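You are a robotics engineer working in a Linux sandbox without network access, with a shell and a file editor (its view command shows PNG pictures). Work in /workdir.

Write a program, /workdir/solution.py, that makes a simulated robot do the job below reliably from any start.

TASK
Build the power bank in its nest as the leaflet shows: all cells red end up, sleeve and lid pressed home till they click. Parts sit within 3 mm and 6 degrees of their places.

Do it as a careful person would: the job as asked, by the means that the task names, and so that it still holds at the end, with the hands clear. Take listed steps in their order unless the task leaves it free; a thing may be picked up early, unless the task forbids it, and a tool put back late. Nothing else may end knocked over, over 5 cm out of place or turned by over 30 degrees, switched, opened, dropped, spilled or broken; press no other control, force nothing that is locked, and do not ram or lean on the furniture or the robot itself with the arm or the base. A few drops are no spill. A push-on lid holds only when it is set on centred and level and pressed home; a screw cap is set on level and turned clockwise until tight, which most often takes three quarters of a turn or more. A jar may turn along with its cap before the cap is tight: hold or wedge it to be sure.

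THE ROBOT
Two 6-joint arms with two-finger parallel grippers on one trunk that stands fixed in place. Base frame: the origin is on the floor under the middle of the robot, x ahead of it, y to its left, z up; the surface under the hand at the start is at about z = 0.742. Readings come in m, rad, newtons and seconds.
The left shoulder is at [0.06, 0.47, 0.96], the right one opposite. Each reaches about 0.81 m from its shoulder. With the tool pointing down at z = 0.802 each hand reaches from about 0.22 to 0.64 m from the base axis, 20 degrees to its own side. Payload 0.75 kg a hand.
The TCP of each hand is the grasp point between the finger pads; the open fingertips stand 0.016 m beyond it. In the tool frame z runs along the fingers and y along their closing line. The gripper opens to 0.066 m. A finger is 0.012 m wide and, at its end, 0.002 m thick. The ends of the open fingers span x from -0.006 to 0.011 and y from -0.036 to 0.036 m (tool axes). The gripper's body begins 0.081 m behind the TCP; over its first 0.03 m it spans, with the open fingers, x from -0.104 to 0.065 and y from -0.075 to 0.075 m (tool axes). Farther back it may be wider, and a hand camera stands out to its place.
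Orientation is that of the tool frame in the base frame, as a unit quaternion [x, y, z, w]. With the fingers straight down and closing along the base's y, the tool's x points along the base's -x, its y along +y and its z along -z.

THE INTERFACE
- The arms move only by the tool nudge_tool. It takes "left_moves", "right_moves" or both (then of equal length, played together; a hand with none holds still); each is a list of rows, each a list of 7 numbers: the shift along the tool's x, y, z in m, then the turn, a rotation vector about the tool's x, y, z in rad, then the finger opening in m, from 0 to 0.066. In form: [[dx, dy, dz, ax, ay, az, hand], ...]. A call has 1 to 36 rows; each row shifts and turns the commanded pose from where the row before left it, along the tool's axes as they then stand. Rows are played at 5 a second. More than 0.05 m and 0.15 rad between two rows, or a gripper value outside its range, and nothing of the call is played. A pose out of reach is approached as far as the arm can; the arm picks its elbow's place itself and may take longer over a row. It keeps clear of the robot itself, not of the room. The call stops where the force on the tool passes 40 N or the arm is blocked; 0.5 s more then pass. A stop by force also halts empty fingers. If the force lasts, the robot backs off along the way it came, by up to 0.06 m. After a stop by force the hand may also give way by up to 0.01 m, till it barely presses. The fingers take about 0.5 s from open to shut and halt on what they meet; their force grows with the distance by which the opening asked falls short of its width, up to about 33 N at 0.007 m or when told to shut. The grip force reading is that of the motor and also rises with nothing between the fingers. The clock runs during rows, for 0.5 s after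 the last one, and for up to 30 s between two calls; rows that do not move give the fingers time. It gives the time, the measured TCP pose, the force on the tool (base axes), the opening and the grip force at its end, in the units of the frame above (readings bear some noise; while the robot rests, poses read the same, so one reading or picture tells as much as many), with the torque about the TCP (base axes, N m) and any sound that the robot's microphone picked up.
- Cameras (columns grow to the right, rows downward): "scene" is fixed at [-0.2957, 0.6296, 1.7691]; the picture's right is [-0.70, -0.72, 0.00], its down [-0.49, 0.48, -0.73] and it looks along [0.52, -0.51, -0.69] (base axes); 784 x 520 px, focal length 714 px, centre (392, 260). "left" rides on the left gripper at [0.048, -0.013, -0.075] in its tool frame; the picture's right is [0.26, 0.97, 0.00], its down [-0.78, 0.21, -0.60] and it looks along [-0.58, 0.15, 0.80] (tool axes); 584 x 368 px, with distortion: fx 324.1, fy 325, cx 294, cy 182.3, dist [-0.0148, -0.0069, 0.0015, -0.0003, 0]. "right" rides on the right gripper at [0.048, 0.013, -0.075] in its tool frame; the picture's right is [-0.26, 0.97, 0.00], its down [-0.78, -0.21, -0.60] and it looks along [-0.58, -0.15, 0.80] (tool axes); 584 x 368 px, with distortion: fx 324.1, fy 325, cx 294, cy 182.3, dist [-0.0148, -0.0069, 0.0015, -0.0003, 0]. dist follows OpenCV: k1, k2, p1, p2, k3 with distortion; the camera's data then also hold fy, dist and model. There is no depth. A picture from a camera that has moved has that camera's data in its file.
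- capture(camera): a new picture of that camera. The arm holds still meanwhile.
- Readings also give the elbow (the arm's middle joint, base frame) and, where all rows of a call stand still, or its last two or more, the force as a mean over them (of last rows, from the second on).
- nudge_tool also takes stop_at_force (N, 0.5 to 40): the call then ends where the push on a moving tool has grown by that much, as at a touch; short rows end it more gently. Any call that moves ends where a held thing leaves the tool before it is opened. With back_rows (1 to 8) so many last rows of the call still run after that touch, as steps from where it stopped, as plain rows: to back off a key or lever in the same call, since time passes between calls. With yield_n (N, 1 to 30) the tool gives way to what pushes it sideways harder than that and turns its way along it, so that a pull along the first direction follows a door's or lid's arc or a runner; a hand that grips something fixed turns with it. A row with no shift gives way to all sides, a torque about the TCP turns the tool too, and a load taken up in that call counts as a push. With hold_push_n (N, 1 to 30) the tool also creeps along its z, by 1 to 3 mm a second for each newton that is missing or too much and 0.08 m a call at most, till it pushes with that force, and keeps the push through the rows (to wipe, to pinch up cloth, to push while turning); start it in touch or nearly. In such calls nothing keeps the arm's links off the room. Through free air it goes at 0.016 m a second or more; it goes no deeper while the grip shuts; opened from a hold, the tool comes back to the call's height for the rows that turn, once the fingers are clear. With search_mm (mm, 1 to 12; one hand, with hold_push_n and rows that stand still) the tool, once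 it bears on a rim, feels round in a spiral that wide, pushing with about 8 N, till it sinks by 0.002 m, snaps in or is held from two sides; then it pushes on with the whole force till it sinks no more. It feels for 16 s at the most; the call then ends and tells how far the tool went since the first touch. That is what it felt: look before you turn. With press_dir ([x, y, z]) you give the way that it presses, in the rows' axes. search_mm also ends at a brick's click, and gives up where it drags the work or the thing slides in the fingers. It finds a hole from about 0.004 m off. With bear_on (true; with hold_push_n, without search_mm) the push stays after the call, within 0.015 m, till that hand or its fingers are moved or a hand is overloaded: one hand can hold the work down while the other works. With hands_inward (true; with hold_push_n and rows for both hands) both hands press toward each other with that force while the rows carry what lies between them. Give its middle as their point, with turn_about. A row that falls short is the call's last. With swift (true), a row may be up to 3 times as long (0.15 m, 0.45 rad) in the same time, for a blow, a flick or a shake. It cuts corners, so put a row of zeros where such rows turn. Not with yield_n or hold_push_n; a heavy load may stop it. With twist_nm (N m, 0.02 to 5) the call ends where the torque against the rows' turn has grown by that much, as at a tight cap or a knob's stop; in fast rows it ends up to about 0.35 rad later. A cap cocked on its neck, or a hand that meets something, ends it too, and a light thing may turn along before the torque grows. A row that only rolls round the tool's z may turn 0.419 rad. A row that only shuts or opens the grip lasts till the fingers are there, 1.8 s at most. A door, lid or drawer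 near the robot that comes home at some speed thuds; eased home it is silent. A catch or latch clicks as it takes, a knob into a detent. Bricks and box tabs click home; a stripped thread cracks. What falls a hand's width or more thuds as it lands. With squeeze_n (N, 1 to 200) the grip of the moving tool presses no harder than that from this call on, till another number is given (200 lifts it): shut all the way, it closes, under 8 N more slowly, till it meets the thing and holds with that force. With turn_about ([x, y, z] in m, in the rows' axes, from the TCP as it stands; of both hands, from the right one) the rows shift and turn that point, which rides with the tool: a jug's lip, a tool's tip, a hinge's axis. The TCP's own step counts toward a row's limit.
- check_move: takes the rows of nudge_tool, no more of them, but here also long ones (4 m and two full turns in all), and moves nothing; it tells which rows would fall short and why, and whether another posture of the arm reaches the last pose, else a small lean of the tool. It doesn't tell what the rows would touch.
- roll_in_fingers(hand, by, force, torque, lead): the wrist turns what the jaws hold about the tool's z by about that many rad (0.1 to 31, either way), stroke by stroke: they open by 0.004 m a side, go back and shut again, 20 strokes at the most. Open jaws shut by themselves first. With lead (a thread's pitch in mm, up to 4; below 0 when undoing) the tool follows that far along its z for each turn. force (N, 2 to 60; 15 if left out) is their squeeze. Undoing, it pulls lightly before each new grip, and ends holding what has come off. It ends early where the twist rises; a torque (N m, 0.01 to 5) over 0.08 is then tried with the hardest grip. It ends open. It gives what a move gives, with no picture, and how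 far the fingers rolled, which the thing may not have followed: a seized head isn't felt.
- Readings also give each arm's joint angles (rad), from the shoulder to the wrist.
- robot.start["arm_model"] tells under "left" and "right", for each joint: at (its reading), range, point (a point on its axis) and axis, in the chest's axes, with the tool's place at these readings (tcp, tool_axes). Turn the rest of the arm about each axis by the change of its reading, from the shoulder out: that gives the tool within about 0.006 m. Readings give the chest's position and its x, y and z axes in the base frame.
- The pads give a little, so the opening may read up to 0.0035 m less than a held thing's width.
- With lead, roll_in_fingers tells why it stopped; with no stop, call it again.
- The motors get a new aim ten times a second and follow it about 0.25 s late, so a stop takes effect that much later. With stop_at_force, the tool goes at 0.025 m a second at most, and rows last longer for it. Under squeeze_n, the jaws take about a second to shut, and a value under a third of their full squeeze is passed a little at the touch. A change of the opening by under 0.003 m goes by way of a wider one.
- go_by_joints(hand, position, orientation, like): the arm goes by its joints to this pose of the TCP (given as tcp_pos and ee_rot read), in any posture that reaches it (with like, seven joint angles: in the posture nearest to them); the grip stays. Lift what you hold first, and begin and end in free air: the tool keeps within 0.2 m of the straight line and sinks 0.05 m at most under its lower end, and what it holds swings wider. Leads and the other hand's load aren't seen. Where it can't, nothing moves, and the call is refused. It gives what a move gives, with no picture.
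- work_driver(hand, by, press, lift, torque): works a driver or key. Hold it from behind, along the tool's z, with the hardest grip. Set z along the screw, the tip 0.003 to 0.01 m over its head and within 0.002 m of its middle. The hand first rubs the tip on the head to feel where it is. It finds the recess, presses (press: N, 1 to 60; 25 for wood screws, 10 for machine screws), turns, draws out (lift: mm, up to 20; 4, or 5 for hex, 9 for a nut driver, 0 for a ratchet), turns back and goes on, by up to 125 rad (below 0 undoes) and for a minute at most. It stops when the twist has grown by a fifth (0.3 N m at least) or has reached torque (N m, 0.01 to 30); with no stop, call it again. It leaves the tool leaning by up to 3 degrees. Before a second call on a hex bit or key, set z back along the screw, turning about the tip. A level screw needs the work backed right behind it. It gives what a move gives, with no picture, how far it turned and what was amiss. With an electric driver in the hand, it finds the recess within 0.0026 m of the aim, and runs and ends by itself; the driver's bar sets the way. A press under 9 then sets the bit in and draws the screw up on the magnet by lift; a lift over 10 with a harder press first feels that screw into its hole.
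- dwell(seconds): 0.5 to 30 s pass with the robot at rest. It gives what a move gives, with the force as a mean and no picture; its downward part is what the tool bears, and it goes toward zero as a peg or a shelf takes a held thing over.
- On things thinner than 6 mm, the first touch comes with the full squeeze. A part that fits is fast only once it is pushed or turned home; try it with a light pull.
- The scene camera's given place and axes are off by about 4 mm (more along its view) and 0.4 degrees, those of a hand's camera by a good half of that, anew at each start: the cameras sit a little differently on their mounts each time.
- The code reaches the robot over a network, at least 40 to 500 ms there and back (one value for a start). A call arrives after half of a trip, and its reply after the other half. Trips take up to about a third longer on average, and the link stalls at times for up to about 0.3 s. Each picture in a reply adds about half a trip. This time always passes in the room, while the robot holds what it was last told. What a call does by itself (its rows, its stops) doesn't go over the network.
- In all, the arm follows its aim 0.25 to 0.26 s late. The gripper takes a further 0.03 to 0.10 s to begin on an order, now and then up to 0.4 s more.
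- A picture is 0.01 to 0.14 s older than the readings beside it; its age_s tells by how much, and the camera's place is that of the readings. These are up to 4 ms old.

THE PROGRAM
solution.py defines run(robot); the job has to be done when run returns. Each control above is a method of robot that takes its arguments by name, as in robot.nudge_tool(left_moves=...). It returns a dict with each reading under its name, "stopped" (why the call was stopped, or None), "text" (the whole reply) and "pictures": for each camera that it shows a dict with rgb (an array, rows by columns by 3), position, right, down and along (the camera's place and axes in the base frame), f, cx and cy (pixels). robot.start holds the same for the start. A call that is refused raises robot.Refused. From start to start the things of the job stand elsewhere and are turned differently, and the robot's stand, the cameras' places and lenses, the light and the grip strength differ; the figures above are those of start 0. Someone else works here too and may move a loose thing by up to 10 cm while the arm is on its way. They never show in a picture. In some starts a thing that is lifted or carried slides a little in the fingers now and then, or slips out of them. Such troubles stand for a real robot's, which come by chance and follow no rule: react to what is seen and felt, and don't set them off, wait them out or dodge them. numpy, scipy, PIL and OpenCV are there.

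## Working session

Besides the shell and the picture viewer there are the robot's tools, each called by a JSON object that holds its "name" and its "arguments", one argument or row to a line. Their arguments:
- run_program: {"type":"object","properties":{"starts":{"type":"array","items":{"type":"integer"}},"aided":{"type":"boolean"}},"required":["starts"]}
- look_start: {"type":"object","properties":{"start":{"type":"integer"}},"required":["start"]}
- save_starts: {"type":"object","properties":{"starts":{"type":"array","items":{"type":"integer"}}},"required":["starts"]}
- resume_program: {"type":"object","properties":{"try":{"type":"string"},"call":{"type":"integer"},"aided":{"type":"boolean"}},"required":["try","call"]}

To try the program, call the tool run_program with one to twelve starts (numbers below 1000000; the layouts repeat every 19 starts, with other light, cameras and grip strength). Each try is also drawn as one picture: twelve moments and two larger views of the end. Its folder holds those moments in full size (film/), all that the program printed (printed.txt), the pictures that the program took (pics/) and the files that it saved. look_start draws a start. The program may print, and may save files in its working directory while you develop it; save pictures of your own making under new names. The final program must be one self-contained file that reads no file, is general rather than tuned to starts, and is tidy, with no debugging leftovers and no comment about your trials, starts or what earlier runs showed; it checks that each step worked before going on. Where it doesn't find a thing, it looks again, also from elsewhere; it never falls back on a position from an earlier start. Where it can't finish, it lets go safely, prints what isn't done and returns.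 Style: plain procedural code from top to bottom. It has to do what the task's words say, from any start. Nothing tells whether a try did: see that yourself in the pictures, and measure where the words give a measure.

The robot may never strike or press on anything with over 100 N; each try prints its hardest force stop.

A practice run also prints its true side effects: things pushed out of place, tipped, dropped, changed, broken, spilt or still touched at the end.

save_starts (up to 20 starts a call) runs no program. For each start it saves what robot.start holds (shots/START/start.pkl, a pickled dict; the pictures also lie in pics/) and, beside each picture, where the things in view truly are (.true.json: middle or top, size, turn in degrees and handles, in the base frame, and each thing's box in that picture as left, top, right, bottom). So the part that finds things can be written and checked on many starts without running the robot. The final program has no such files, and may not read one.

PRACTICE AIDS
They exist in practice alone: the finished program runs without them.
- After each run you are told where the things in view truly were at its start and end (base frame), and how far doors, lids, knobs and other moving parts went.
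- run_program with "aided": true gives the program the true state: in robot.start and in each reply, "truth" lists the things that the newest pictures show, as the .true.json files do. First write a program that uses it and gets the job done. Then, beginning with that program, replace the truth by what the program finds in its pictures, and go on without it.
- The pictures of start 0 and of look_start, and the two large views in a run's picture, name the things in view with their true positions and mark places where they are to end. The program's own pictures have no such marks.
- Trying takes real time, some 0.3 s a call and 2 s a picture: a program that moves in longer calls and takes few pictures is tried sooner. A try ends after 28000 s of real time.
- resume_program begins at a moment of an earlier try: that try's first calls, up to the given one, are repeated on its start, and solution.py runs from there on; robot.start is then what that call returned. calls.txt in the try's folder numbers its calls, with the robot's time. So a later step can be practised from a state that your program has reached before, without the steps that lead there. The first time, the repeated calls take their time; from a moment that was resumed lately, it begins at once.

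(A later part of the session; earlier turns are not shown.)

View /workdir/v/o171.png

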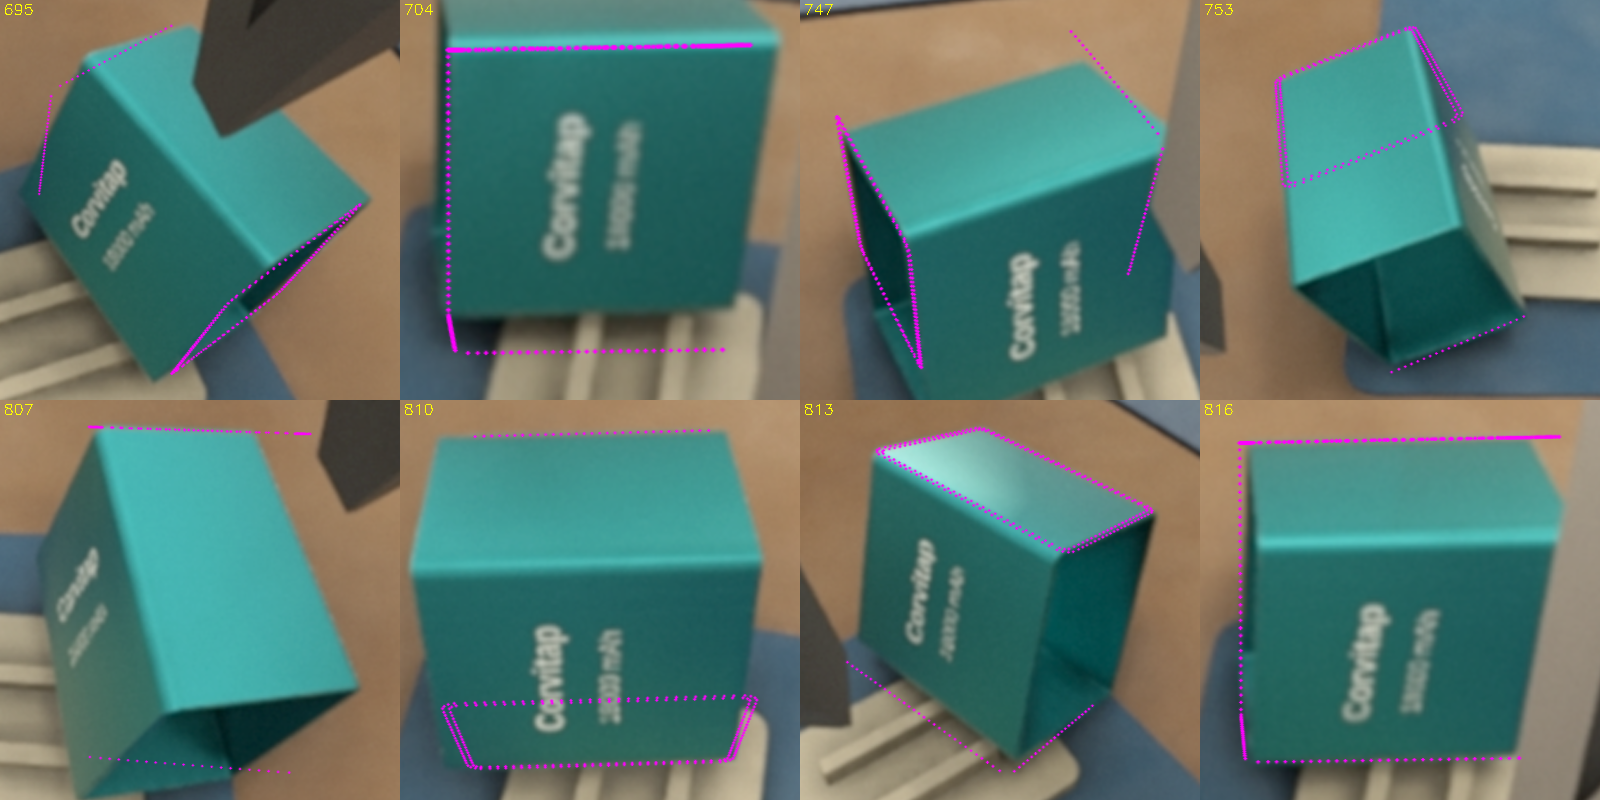

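View /workdir/v/o172.png

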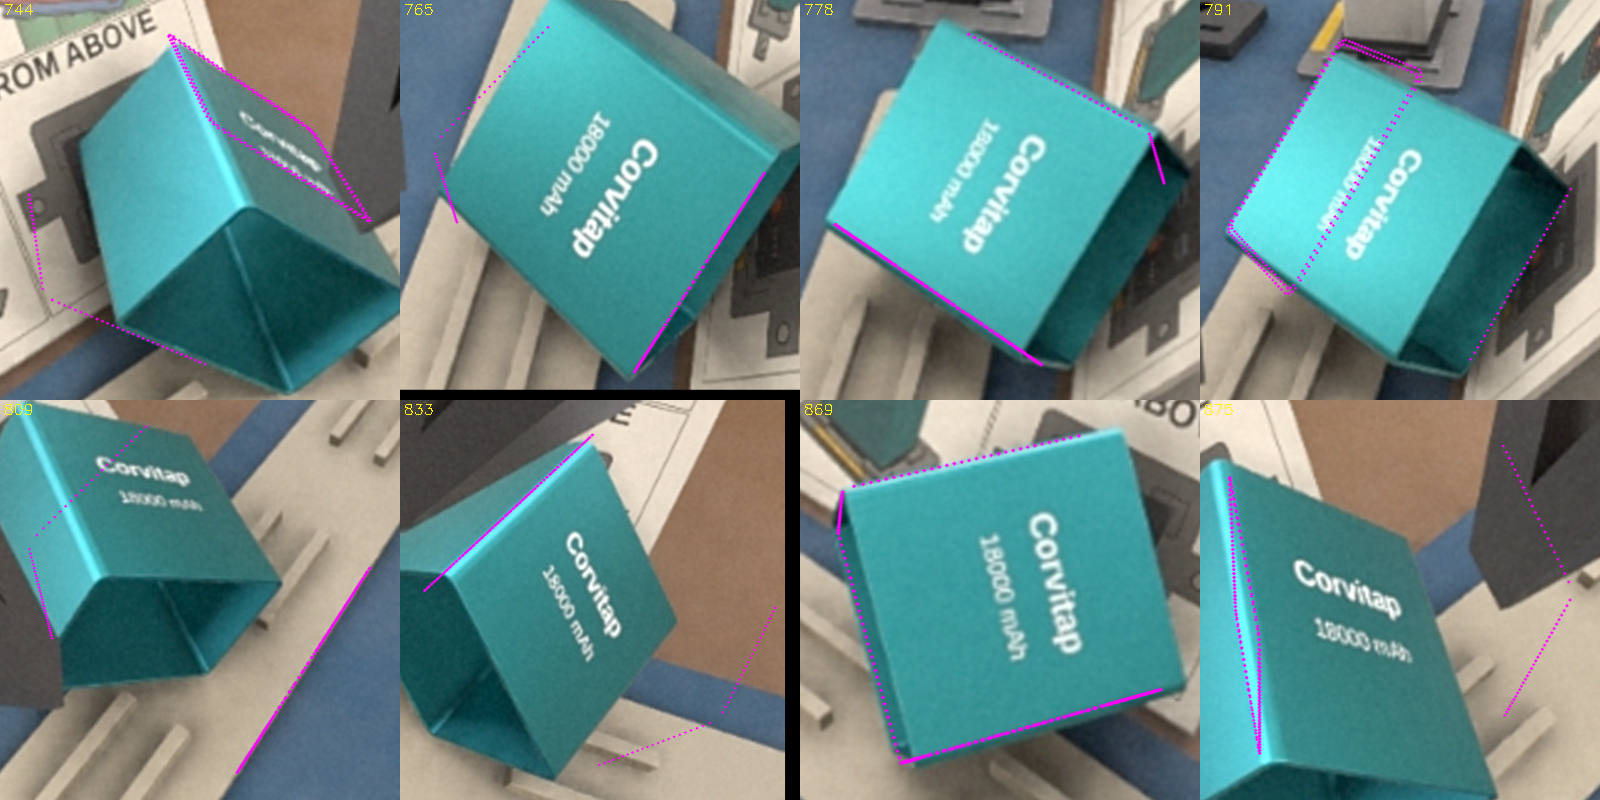

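```bash
cd /workdir; wc -l src/*; cat src/c_parts.py
```

```text
    95 src/a_geom.py
   150 src/b_shape.py
   198 src/c_parts.py
    68 src/d_kin.py
   196 src/e_vision.py
   128 src/f_belief.py
   136 src/g_motion.py
    51 src/h_look.py
   138 src/i_room.py
   163 src/j_plan.py
   350 src/l_find.py
   189 src/m_search.py
   304 src/n_handle.py
   448 src/o_main.py
  2614 total
# ----------------------------------------------------------------------------
# The kit, the things around it and the gripper, as shapes.
# ----------------------------------------------------------------------------

TABLE, MAT, BARE_TABLE = 0.742, 0.7415, 0.7395
SIDES = (1, -1)
POCKETS = [(x, y) for x in (-22, 0, 22) for y in (-11, 11)]
SWITCH = (0, -11.5)
TIP = np.array([3.6, 0, 16.0]) * MM
TIP_HALF_WIDTH = 4.9 * MM
WIDE_OPEN = 66 * MM


def block(x, y, length, width, radius, z0, z1, inside=EITHER, weight=1.0):
    return solid(x, y, length, width, radius, z0, z1) + rim(x, y, length, width, radius, z1, inside, weight)


def cylinder(diameter, height, weight=1.0):
    radius = diameter / 2
    return (block(0, 0, diameter, diameter, radius, 0, height, EITHER, weight) + ring(0, 0, diameter, 0)
            + flanks(0, 0, diameter, diameter, radius, 0, height))


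def board(length, width):
    return block(0, 0, length, width, 2.3, 0, 1.6) + underside(rim(0, 0, length, width, 2.3, 0))


def nest_shape():
    """The nest's origin is the middle of its plate's top; the yellow stripe lies toward -y."""
    pieces = block(0, 0, 110, 92, 5, -6.5, -0.9, BRIGHTER) + rim(0, -40.35, 60.6, 8.3, 0, 0)
    for k in SIDES:
        pieces += solid(k * 66, 0, 22, 23.5, 0, -6.5, -3.7) + solid(k * 68, 0, 9, 9, 4.5, -3.7, -1)
        pieces += line((k * 77, -11, -3.7), (k * 77, 11, -3.7), (-k, 0, 0), BRIGHTER)
        for m in SIDES:
            pieces += line((k * 57, m * 11.75, -3.7), (k * 76, m * 11.75, -3.7), (0, -m, 0), BRIGHTER)
            pieces += block(k * 41.8, m * 23.65, 4.75, 18.8, 0, 0, 3.2, BRIGHTER, 0.5)
            pieces += block(k * 30.7, m * 30.55, 14.7, 4.75, 0, 0, 3.2, BRIGHTER, 0.5)
    return shape(pieces)


def cap_shape():
    return shape(block(0, 0, 76, 54, 3.5, 0, 7) + rim(0, 0, 76, 54, 3.5, 0, EITHER, 0.5)
                 + rim(0, 0, 72.3, 50.2, 2.2, 13) + rim(0, 0, 69.4, 47.5, 0, 13, DARKER)
                 + rim(0, 0, 69.4, 47.5, 0, 7, BRIGHTER, 0.5) + walls(72.3, 50.2, 1.4, 7, 13, 1))


def green_shape():
    pieces = board(67.5, 45.6)
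    for x, y in POCKETS:
        pieces += ring(x, y, 9.5, 2.46, BRIGHTER)
    return shape(pieces)


def cage_shape():
    pieces = (rim(0, 0, 68, 46, 2.5, 36, BRIGHTER) + rim(0, 0, 68, 46, 2.5, 0, BRIGHTER, 0.3)
              + flanks(0, 0, 68, 46, 2.5, 0, 36, BRIGHTER) + walls(68, 46, 2.3, 0, 36, 2)
              + solid(0, 0, 66, 2.6, 0, 0, 36))
    for x, y in POCKETS:
        pieces += rim(x, y, 19.35, 19.35, 0, 36, DARKER) + underside(rim(x, y, 19.35, 19.35, 0, 0, DARKER))
    for k in SIDES:
        pieces += solid(k * 11, 0, 2.6, 44, 0, 0, 36) + block(k * 11, 0, 4, 4, 2, 36, 79.5, BRIGHTER)
        pieces += flanks(k * 11, 0, 4, 4, 2, 36, 79, EITHER, 0.7)
    return shape(pieces)


def cell_shape():
    return shape(cylinder(18.3, 63.6, 0.5) + block(0, 0, 15.65, 15.65, 7.825, 63.6, 64.5, EITHER, 2)
                 + ring(0, 0, 8, 65))


def blue_shape():
    pieces = board(66, 44)
    for k in SIDES:
        pieces += ring(k * 11, 0, 5.6, 1.6, DARKER, 2) + block(k * 27, 0, 4.9, 36, 0, 1.6, 6.7)
        pieces += rim(k * 27, 0, 4.9, 36, 0, 1.6, DARKER, 0.5) + underside(ring(k * 11, 0, 5.6, 0))
    for x, y in POCKETS:
        pieces += underside(ring(x, y, 9.5, -0.9, BRIGHTER))
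    return shape(pieces)


def red_shape():
    pieces = (board(66, 44) + block(-22, -11, 9.5, 9.5, 0, 1.6, 2.4)
              + block(22, -11, 9, 9, 0, 1.6, 5.7) + block(*SWITCH, 7.9, 7.9, 0, 1.6, 3.65, BRIGHTER)
              + block(*SWITCH, 4.8, 4.8, 2.4, 3.65, 7.35, DARKER))
    for k in SIDES:
        pieces += ring(k * 11, 0, 5.55, 1.6, DARKER, 2) + block(k * 19, 12, 14.7, 7.25, 0, 1.6, 10.1, BRIGHTER)
        pieces += underside(ring(k * 11, 0, 5.55, 0))
    return shape(pieces)


def button_shape():
    return shape(cylinder(12, 10) + block(0, 0, 9.9, 9.9, 4.95, 10, 11.5) + underside(ring(0, 0, 10, 0, DARKER)))


def sleeve_shape():
    return shape(rim(0, 0, 76, 53.9, 4.2, 79.4, BRIGHTER) + rim(0, 0, 72.75, 50.7, 2.7, 79.4, DARKER)
                 + rim(0, 0, 76, 53.9, 4.2, 0, EITHER, 0.7) + flanks(0, 0, 76, 53.9, 4.2, 0, 79.4)
                 + rim(0, 0, 72.75, 50.7, 2.7, 0) + walls(76, 54, 1.6, 0, 79.4, 3))


def lid_shape():
    def holes(z, inside):
        return (ring(*SWITCH, 14.5, z, inside) + rim(19, 12, 15.25, 7.8, 0, z, inside)
                + rim(-19, 12, 15.25, 7.8, 0, z, inside))

    pieces = (block(0, 0, 76, 54, 4.3, 11.4, 13) + holes(13, DARKER) + walls(76, 54, 3.2, 4, 11.4, 3)
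              + walls(72.3, 50.2, 1.4, 0, 4, 1))
    pieces += underside(holes(11.3, EITHER) + rim(0, 0, 76, 54, 4.3, 4, EITHER, 0.5)
                        + rim(0, 0, 72.3, 50.2, 2.2, 0, EITHER, 0.3) + rim(0, 0, 69.4, 47.5, 0, 0, DARKER)
                        + rim(0, 0, 69.4, 47.5, 0, 11.3, BRIGHTER, 0.3))
    for k in range(4):
        pieces += ring(14.2 + 4.57 * k, -12, 2.9, 13, BRIGHTER)
    return shape(pieces)


def stand_shape():
    pieces = block(0, 0, 250, 44, 5, 0, 23)
    for k in range(6):
        pieces += ring(40 * k - 100, 0, 20, 23, DARKER)
    return shape(pieces)


def leaflet_shape():
    """A leaning card whose printed face looks toward -y, with some room to spare round it."""
    return shape(hull([(k * 214, y, z) for k in SIDES for y, z in ((-100, 0), (96, 0), (52, 266))]))


def finger_solids(side, gap):
    """A finger's blade and its root, in the tool frame; `gap` is the opening in millimetres."""
    blade = [(-1.3, 0, 16), (8.5, 0, 16), (-1.3, 2.2, 16), (8.5, 2.2, 16), (-26, 6.4, -50), (22, 6.4, -50),
             (-22, 27, -50), (22, 27, -50), (-16, 21.5, -30), (17.8, 21.5, -30)]
    root = [(x, y, z) for x, z in ((-26, -50), (-22, -78), (22, -78), (31, -56), (31, -46), (20, -34))
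            for y in (6.4, 28)]
    return [piece for part in (blade, root) for piece in hull([(x, side * (y + gap / 2), z) for x, y, z in part])]


@lru_cache(64)
def jaws_shape(gap):
    pieces = []
    for k in SIDES:
        y = k * gap / 2
        pieces += finger_solids(k, gap)
        pieces += line((-1.3, y - k * 0.1, 16), (-14.05, y + k * 3.35, -20), (0.3, k, 0), DARKER)
        pieces += line((8.52, y + k * 2.2, 16), (14.85, y + k * 15.25, -15), (-1, 0, -0.3), DARKER)
        pieces += line((-0.3, y - k * 0.1, 16), (7.5, y - k * 0.1, 16), (0, k, -1), DARKER, 2)
    return shape(pieces)


def hand_shape():
    """The gripper without its fingers: rail, camera, front bracket and wrist."""
    return shape(solid(-3, 0, 68, 152, 0, -108, -75) + solid(48, 0, 38, 50, 0, -100, -67)
                 + solid(-82, 0, 74, 52, 0, -145, -94) + solid(-12, 0, 76, 76, 0, -215, -105))


HAND = hand_shape()
DECK = shape(solid(0, 0, 370, 1300, 0, 800, 838) + solid(0, 470, 350, 150, 0, 820, 915)
             + solid(0, -470, 350, 150, 0, 820, 915))


def kind(form, colour, width=0, height=0, tips=(), folds=1, fair=0.6, good=0.75, foot=(-0.5, 1), marks=()):
    """A part's body has this `width` and `height`, and is gripped with the fingertips at one of the
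    heights `tips`. It looks the same after 1 / `folds` of a turn. A fit needs a support of `fair` where
    the thing is expected, and of `good` elsewhere. `foot` is its likely height over the mat with the
    doubt of that, and `marks` are points of a telling colour."""
    return Record(form=form, cloud=cloud_on(form), colour=colour, width=width * MM, height=height * MM,
                  tips=np.array(tips) * MM, folds=folds, fair=fair, good=good, foot=np.array(foot) * MM, marks=marks)


def dots(colour, xs, ys, z):
    return [(colour, np.array([(x, y, z) for x in xs for y in ys]) * MM)]


ROUND = 24
KINDS = {
    "nest": kind(nest_shape(), "grey", good=0.7, foot=(6.4, 0.5), marks=dots("yellow", (-20, 0, 20), (-40.4,), 0)),
    "stand": kind(stand_shape(), "grey", folds=2, good=0.87),
    "cage": kind(cage_shape(), "grey", 46, 36, (18,), 2, good=0.82),
    "lid": kind(lid_shape(), "dark", 54, 13, (5.5,), fair=0.5),
    "green": kind(green_shape(), "green", 45.6, 1.6, (-1.5,), 2, foot=(12, 4)),
    "blue": kind(blue_shape(), "blue", 44, 1.6, (-3, 0, -1.5), 2, good=0.68, foot=(13, 4)),
    "red": kind(red_shape(), "red", 44, 1.6, (-2.5, 0, -1.5), foot=(12, 4)),
    "sleeve": kind(sleeve_shape(), "teal", 54, 79.4, (55, 35), 2, good=0.65),
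    "cap": kind(cap_shape(), "dark", 54, 13, (2.5, 4.5), 2, fair=0.42, good=0.62),
    "cell": kind(cell_shape(), "green", 18.3, 65, (52, 44, 34, 16), ROUND, fair=0.5, good=0.66, foot=(1.5, 3),
                 marks=dots("red", (-4.2, 4.2), (-4.2, 4.2), 64.5)),
    "button": kind(button_shape(), "orange", 12, 11.5, (4,), ROUND, fair=0.5, good=0.66),
}
SEATS = {  # what a part sits on and where; over that, the heights of the first touch and of letting go; in mm
    "cap": ("nest", (0, 0, 0.2), 3.5, (0,)),
    "green": ("cap", (0, 0, 7.8), 5.2, (6.5, 8, 9.5, 11, 13, 15)),
    "cage": ("cap", (0, 0, 9.4), 3.6, (0,)),
    "cell": ("cage", (0, 0, 0.9), 35, (10, 14, 18, 22, 26)),
    "blue": ("cage", (0, 0, 67.4), 13, (2.5,)),
    "red": ("cage", (0, 0, 74.1), 5.4, (1.8,)),
    "button": ("red", (*SWITCH, 3.65), 3.7, (1.2,)),
    "sleeve": ("cap", (0, 0, 7), 85, (2,)),
    "lid": ("sleeve", (0, 0, 75.4), 7, (2.5,)),
}
```

```bash
cd /workdir; cat dev/off.py; cat dev/off2.py; grep -n "^def " src/*.py
```

```text
import sys
sys.path.insert(0,'/workdir/dev')
from lib import *
class Fake:
    def __init__(s,start): s.start=start
    def capture(s,camera): return {'pictures':{camera:s.pic}} if hasattr(s,'pic') else s.start
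def pics(run):
    return sorted(glob.glob(f'/workdir/runs/{run}/pics/*_[lr]*.png'),key=lambda f:int(os.path.basename(f).split('_')[0]))
def idx(f): return int(os.path.basename(f).split('_')[0])
def feed(job,f):
    p=json.load(open(f[:-3]+'json'));p['rgb']=cv2.imread(f)[:,:,::-1].copy();job.robot.pic=p
    arm=job.arms['left' if 'left' in f else 'right'];v=view_of(p)
    set_joints(job,arm,joints_for(arm.hand,v.stated@inv(arm.stated_mount)));arm.gap=WIDE_OPEN
    return arm
def stack(job):
    for name in ['cap','green','cage']+[f'cell {k+1}' for k in range(6)]+['blue','red','button']:
        t=job.named[name];pl=seats_for(job,t.kind)[0];believe_on(job,t,pl.base,pl.offset,spread_of(.3,.3));t.built,t.seat=True,pl;t.sightings=[UP,np.array([1.,0,0])];t.ends_seen=1;t.misses=0
def setup(run,start):
    job=begin(Fake(pickle.load(open(f'/workdir/shots/{start}/start.pkl','rb'))));views=[]
    for f in [f for f in pics(run) if idx(f)>2][:12]:
        views.append(take_stock(job,feed(job,f)))
    leaflet,T=job.named['leaflet'],find_leaflet(views)
    for a in job.arms.values(): a.fence=T[0,3]+.075
    believe_on(job,leaflet,job.named['nest'],inv(job.named['nest'].pose)@T,spread_of(0,0))
    for t in job.things:
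        if t.width and t.kind!='lid': t.pose=None
    stack(job);job.named['sleeve'].fallen=True
    if job.named['lid'].pose is None: believe(job,job.named['lid'],level((.25,.06,MAT),0),spread_of(5,30))
    return job
if __name__=='__main__':
    s=int(sys.argv[1]);job=setup(f'089_start{s}',s);job.robot.pic=None
    print([(t.name,t.pose is not None) for t in job.things],job.named['nest'].pose)
    for t in job.things: t.form=t.cloud=None
    job.reply=None;job.robot=None;pickle.dump(job,open(f'/workdir/dev/off{s}.pkl','wb'))
def load(s):
    job=pickle.load(open(f'/workdir/dev/off{s}.pkl','rb'));job.robot=Fake(None)
    for t in job.things: vars(t).update(vars(KINDS.get(t.kind) or kind(leaflet_shape(),'pale')))
    return job
import sys
sys.path.insert(0,'/workdir/dev')
from off import *
import lib
s=int(sys.argv[1]);job=load(s);sl=job.named['sleeve'];ims=[]
for f in pics(f'089_start{s}'):
    if idx(f) not in eval(sys.argv[2]): continue
    arm=feed(job,f);v=look(job,arm,[job.named['nest']]);bl=blinds_for(job,v);t0=time.time()
    rough=[(sc+.1*lies_flat(sl,T),T) for st in stances_of(job,sl)[0] for sc,T in rough_poses(job,v,sl,st,bl,4) if sc>.3 and not (floats(job,sl,T) or overlaps(job,sl,T))]
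    rough=sorted(rough,key=lambda o:-o[0])[:14]
    fits=[(first_fit(job,v,sl,P,bl),sc,P) for sc,T in rough for P in ways_up(sl,T)]
    fits=sorted([x for x in fits if x[0]],key=lambda x:-x[0].evidence)
    print(idx(f),'%.1fs'%(time.time()-t0),len(rough))
    for ft,sc,P in fits[:2]: print('    rough %.2f sup %.2f shown %.2f ev %.0f col %.2f'%(sc,ft.support,ft.shown,ft.evidence,colour_score(v,sl,ft.pose,np.zeros((1,3)),60)[0]),apply(ft.pose,sl.form['middle'])*1e3,ft.pose[2,:3])
    im=overlay(v,[(sl.form,fits[0][0].pose)],px=400) if fits else cv2.resize(v.rgb[:,100:468,::-1],(400,400));cv2.putText(im,str(idx(f)),(3,14),0,.5,(0,255,255));ims.append(im)
mont(ims,f'/workdir/v/o{s}.png',4)
src/a_geom.py:30:def unit(v):
src/a_geom.py:35:def turn(rotvec):
src/a_geom.py:39:def rotvec_of(R):
src/a_geom.py:43:def pose(position=(0, 0, 0), R=np.eye(3)):
src/a_geom.py:49:def level(position, yaw=0.0):
src/a_geom.py:53:def inv(T):
src/a_geom.py:57:def apply(T, points):
src/a_geom.py:61:def moved(T, step):
src/a_geom.py:67:def raised(T, height):
src/a_geom.py:74:def step_between(A, B):
src/a_geom.py:78:def yaw_of(T):
src/a_geom.py:82:def tilt_of(T):
src/a_geom.py:86:def wrap(angle):
src/a_geom.py:90:def size(v):
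src/a_geom.py:94:def some_of(rows, count):
src/b_shape.py:11:def rim(x, y, length, width, radius, z, inside=EITHER, weight=1.0):
src/b_shape.py:34:def ring(x, y, diameter, z, inside=EITHER, weight=1.0):
src/b_shape.py:38:def hull(corners):
src/b_shape.py:45:def solid(x, y, length, width, radius, z0, z1):
src/b_shape.py:55:def line(start, end, inward, inside=EITHER, weight=1.0):
src/b_shape.py:63:def walls(length, width, thickness, z0, z1, radius=0.0):
src/b_shape.py:72:def flanks(x, y, length, width, radius, z0, z1, inside=EITHER, weight=1.0):
src/b_shape.py:77:def underside(pieces):
src/b_shape.py:82:def cloud_on(form):
src/b_shape.py:94:def shape(pieces):
src/b_shape.py:107:def edges_seen_from(form, eye):
src/b_shape.py:128:def resting(form, R):
src/b_shape.py:133:def hidden(form, T, eye, points, grow=-0.08 * MM):
src/b_shape.py:145:def distance_to(form, T, points, most=30 * MM):
src/c_parts.py:14:def block(x, y, length, width, radius, z0, z1, inside=EITHER, weight=1.0):
src/c_parts.py:18:def cylinder(diameter, height, weight=1.0):
src/c_parts.py:24:def board(length, width):
src/c_parts.py:28:def nest_shape():
src/c_parts.py:41:def cap_shape():
src/c_parts.py:47:def green_shape():
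src/c_parts.py:54:def cage_shape():
src/c_parts.py:66:def cell_shape():
src/c_parts.py:71:def blue_shape():
src/c_parts.py:81:def red_shape():
src/c_parts.py:91:def button_shape():
src/c_parts.py:95:def sleeve_shape():
src/c_parts.py:101:def lid_shape():
src/c_parts.py:116:def stand_shape():
src/c_parts.py:123:def leaflet_shape():
src/c_parts.py:128:def finger_solids(side, gap):
src/c_parts.py:138:def jaws_shape(gap):
src/c_parts.py:149:def hand_shape():
src/c_parts.py:160:def kind(form, colour, width=0, height=0, tips=(), folds=1, fair=0.6, good=0.75, foot=(-0.5, 1), marks=()):
src/c_parts.py:169:def dots(colour, xs, ys, z):
src/d_kin.py:12:def about_y(a):
src/d_kin.py:16:def about_z(a):
src/d_kin.py:20:def chain(hand, q):
src/d_kin.py:32:def tool_at(hand, q):
src/d_kin.py:36:def jacobian(hand, q):
src/d_kin.py:41:def joints_for(hand, T):
src/d_kin.py:55:def joints_near(hand, q, T, angle_error):
src/d_kin.py:65:def joints_read(reply, hand):
src/e_vision.py:9:def view_of(picture):
src/e_vision.py:22:def project(view, points):
src/e_vision.py:32:def in_picture(view, pixels, border=4):
src/e_vision.py:37:def sample(image, pixels):
src/e_vision.py:43:def pick(image, pixels, *layer):
src/e_vision.py:49:def unhidden(view, points, blinds):
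src/e_vision.py:64:def visible_edges(view, form, T, blinds):
src/e_vision.py:75:def outline(view, rows, T):
src/e_vision.py:88:def nearest_edges(view, pixels, normal, inside, reach):
src/e_vision.py:106:def evidence_maps(view, slack):
src/e_vision.py:131:def likely_poses(view, rows, T, spread, count):
src/e_vision.py:158:def refine(view, form, start, T, spread, blinds, reaches=(3.5, 2.5, 2.0, 1.5)):
src/e_vision.py:185:def locate(view, form, T, spread, blinds, tries=3):
src/f_belief.py:7:def spread_of(shift, angle):
src/f_belief.py:12:def free_axes(thing, T, shift, tilt, yaw):
src/f_belief.py:25:def carried_to(origin, point):
src/f_belief.py:32:def tool_pose(arm, joints=None):
src/f_belief.py:37:def motor_angles(arm, T):
src/f_belief.py:45:def pose_of(thing):
src/f_belief.py:50:def tool_errors(job, arm, point):
src/f_belief.py:59:def errors_in_view(job, arm, thing):
src/f_belief.py:73:def believe(job, thing, T, spread, holder=None):
src/f_belief.py:81:def believe_on(job, thing, base, offset, spread):
src/f_belief.py:90:def doubt(job, thing, spread):
src/f_belief.py:95:def set_joints(job, arm, joints):
src/f_belief.py:104:def correct(job, errors):
src/f_belief.py:115:def absorb(job, view, thing, fit):
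src/g_motion.py:13:def wrist_reach(arm, joints):
src/g_motion.py:17:def play_of(arm, joints):
src/g_motion.py:23:def take_reading(job, reply):
src/g_motion.py:32:def slack_aim(arm):
src/g_motion.py:36:def lose_aim(arm, why):
src/g_motion.py:42:def send(job, arm, rows, **options):
src/g_motion.py:50:def play(job, arm, aims, stride=35 * MM, rest=0, **options):
src/g_motion.py:63:def name_aim(job, arm, aim):
src/g_motion.py:73:def follow(job, arm, path, **options):
src/g_motion.py:87:def shift_aim(job, arm, shift, stride=12 * MM, **options):
src/g_motion.py:98:def steer(job, arm, miss, sink, free=False):
src/g_motion.py:115:def bearing(arm):
src/g_motion.py:121:def bear_down(job, arm, anchor, force):
src/g_motion.py:129:def slacken(job, arm):
src/g_motion.py:134:def set_opening(job, arm, opening, **options):
src/h_look.py:5:def known(job):
src/h_look.py:9:def middle_of(thing):
src/h_look.py:13:def blinds_for(job, view, thing=None):
src/h_look.py:19:def take_view(job, arm):
src/h_look.py:27:def track(job, view, thing, blinds, leeway=0):
src/h_look.py:41:def look(job, arm, things):
src/h_look.py:49:def confirmed(view, thing):
src/i_room.py:8:def cloud_of(things):
src/i_room.py:12:def load_of(job, arm):
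src/i_room.py:16:def on_its_side(thing):
src/i_room.py:21:def width_of(thing):
src/i_room.py:25:def bodies_at(job, arm, tool, opening):
src/i_room.py:32:def lowest_of(bodies):
src/i_room.py:37:def hand_outline(gap):
src/i_room.py:45:def room_to_fixtures(arm, joints, opening):
src/i_room.py:54:def room_at(job, arm, joints, cloud):
src/i_room.py:60:def room_along(job, arm, start, end, cloud):
src/i_room.py:65:def ways_out(job, arm, joints):
src/i_room.py:77:def path_to(job, arm, end):
src/i_room.py:99:def park_joints(arm):
src/i_room.py:104:def move_to(job, arm, joints):
src/i_room.py:112:def park(job, arm):
src/i_room.py:117:def travel(job, arm, tool):
src/i_room.py:126:def rise(job, arm, height):
src/i_room.py:133:def get_clear(job, arm):
src/j_plan.py:10:def site(base, offset, entry=0.0, lift=0.0, cost=0.0):
src/j_plan.py:16:def pose_at(place):
src/j_plan.py:20:def spins_of(thing):
src/j_plan.py:24:def is_lying(thing):
src/j_plan.py:29:def is_thin(thing):
src/j_plan.py:34:def cell_grips(thing):
src/j_plan.py:42:def upright_grips(thing):
src/j_plan.py:51:def righting_grips(thing):
src/j_plan.py:63:def grips_of(thing):
src/j_plan.py:69:def posture_cost(arm, tools):
src/j_plan.py:82:def opening_for(thing, margin=None):
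src/j_plan.py:89:def crowding(arm, thing, T, tool, opening, cloud):
src/j_plan.py:100:def leans_for(thing):
src/j_plan.py:112:def plan(job, thing, goals, spots, obstacles, lean):
src/l_find.py:25:def ground(pitch):
src/l_find.py:34:def within_bounds(job, points, aside=0.6):
src/l_find.py:41:def finger_tint(view):
src/l_find.py:48:def colour_map(view, colour):
src/l_find.py:65:def share_of(view, colour, points):
src/l_find.py:70:def in_range(view, thing, points):
src/l_find.py:74:def laid_out(spots, points):
src/l_find.py:80:def spots_round(spots, steps):
src/l_find.py:84:def colour_of(thing):
src/l_find.py:88:def colour_score(view, thing, stance, spots, samples=14):
src/l_find.py:105:def outline_score(view, thing, stance, spots, slack):
src/l_find.py:122:def best_apart(spots, scores, apart, count):
src/l_find.py:132:def rough_poses(job, view, thing, stance, blinds, count):
src/l_find.py:157:def end_over_end(T):
src/l_find.py:161:def red_end_seen(view, T, blinds):
src/l_find.py:173:def lies_flat(thing, T):
src/l_find.py:178:def at_rest(thing, T, shift, yaw):
src/l_find.py:187:def keep_above_mat(job, thing):
src/l_find.py:200:def stances_of(job, thing):
src/l_find.py:213:def first_fit(job, view, thing, T, blinds):
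src/l_find.py:225:def overlaps(job, thing, T):
src/l_find.py:238:def floats(job, thing, T):
src/l_find.py:244:def ways_up(thing, T):
src/l_find.py:253:def free_seats(job, sort):
src/l_find.py:263:def proposals(job, view, thing):
src/l_find.py:297:def discover(job, view):
src/l_find.py:311:def note_sighting(job, view, thing):
src/l_find.py:323:def turn_ends(job, cell):
src/l_find.py:328:def find_leaflet(views):
src/m_search.py:10:def loose_things(job):
src/m_search.py:14:def is_sure(thing):
src/m_search.py:19:def lose(job, thing):
src/m_search.py:28:def unsettle(job, thing):
src/m_search.py:34:def mistaken(job, view, thing, fit):
src/m_search.py:43:def note_ground(job, view):
src/m_search.py:57:def take_stock(job, arm):
src/m_search.py:78:def camera_toward(target, heading, slant, distance):
src/m_search.py:84:def face(job, target, distance, thing=None):
src/m_search.py:114:def least_seen(job):
src/m_search.py:126:def best_hint(job):
src/m_search.py:136:def look_at(job, target, distance, thing=None):
src/m_search.py:143:def search(job, most=40):
src/m_search.py:170:def survey(job):
src/n_handle.py:11:def lower(job, arm, miss_of, until, entry=-np.inf, within=0.9 * MM):
src/n_handle.py:35:def come_down_to(job, arm, tool):
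src/n_handle.py:39:def grips(arm, thing):
src/n_handle.py:43:def check_table(job, arm, thing, close=False):
src/n_handle.py:55:def reach_round(job, arm, thing, grip):
src/n_handle.py:78:def grasp(job, arm, thing, grip):
src/n_handle.py:87:def pick_up(job, arm, thing, grip):
src/n_handle.py:94:def take_hold(job, arm, thing):
src/n_handle.py:105:def slide_in_jaws(held, shift, angle):
src/n_handle.py:111:def allow_for_swing(job, view, thing):
src/n_handle.py:130:def check_load(job, arm, thing, others=()):
src/n_handle.py:144:def landmarks(job, place):
src/n_handle.py:149:def miss_of_place(thing, place):
src/n_handle.py:153:def tips_above(arm, thing):
src/n_handle.py:158:def put_down(job, arm, thing, place, spin):
src/n_handle.py:197:def press_home(job, arm, clicks, most):
src/n_handle.py:206:def let_go(job, arm, thing, place):
src/n_handle.py:228:def way_to_point(job, thing, top, way, slants, rolls):
src/n_handle.py:245:def point_at(job, thing, top, way=np.zeros((1, 3))):
src/n_handle.py:261:def lift_off(job, arm):
src/n_handle.py:269:def slide(job, thing, shifts):
src/n_handle.py:285:def press_lid(job, lid, most):
src/n_handle.py:295:def press_sleeve(job, sleeve, most):
src/o_main.py:11:def begin(robot):
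src/o_main.py:37:def seats_for(job, sort):
src/o_main.py:43:def seat_under(job, thing):
src/o_main.py:49:def room_on_mat(job, thing, points):
src/o_main.py:61:def spots_for(job, thing, R=np.eye(3), count=12, drop=0.0, cost=0.0):
src/o_main.py:79:def tip_overs(job, thing):
src/o_main.py:87:def on_nest(job, thing):
src/o_main.py:92:def way_for(job, thing, to_seat, obstacles=None):
src/o_main.py:114:def way_back(thing):
src/o_main.py:119:def way_down(job, thing):
src/o_main.py:123:def hindrance(job, leg):
src/o_main.py:132:def cheapest(legs):
src/o_main.py:136:def next_leg(job, sort):
src/o_main.py:157:def sits_in(thing, T, place):
src/o_main.py:165:def face_top(job, thing):
src/o_main.py:169:def inspect(job, arm, thing, place):
src/o_main.py:191:def hangs_by_its_rim(thing):
src/o_main.py:196:def carry(job, leg):
src/o_main.py:221:def settle(job, sort):
src/o_main.py:240:def square_up(job, board, button):
src/o_main.py:264:def clutter_on_mat(job):
src/o_main.py:273:def way_out(job, thing):
src/o_main.py:299:def is_threaded(job, thing):
src/o_main.py:305:def work_loose(job, sort):
src/o_main.py:316:def get_ready(job):
src/o_main.py:331:def make_fast(job):
src/o_main.py:346:def built_things(job):
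src/o_main.py:350:def knocked_off(job):
src/o_main.py:366:def build_in(job, sort):
src/o_main.py:405:def stands_in_nest(job):
src/o_main.py:418:def finish(job):
src/o_main.py:429:def build(job):
src/o_main.py:442:def run(robot):
```

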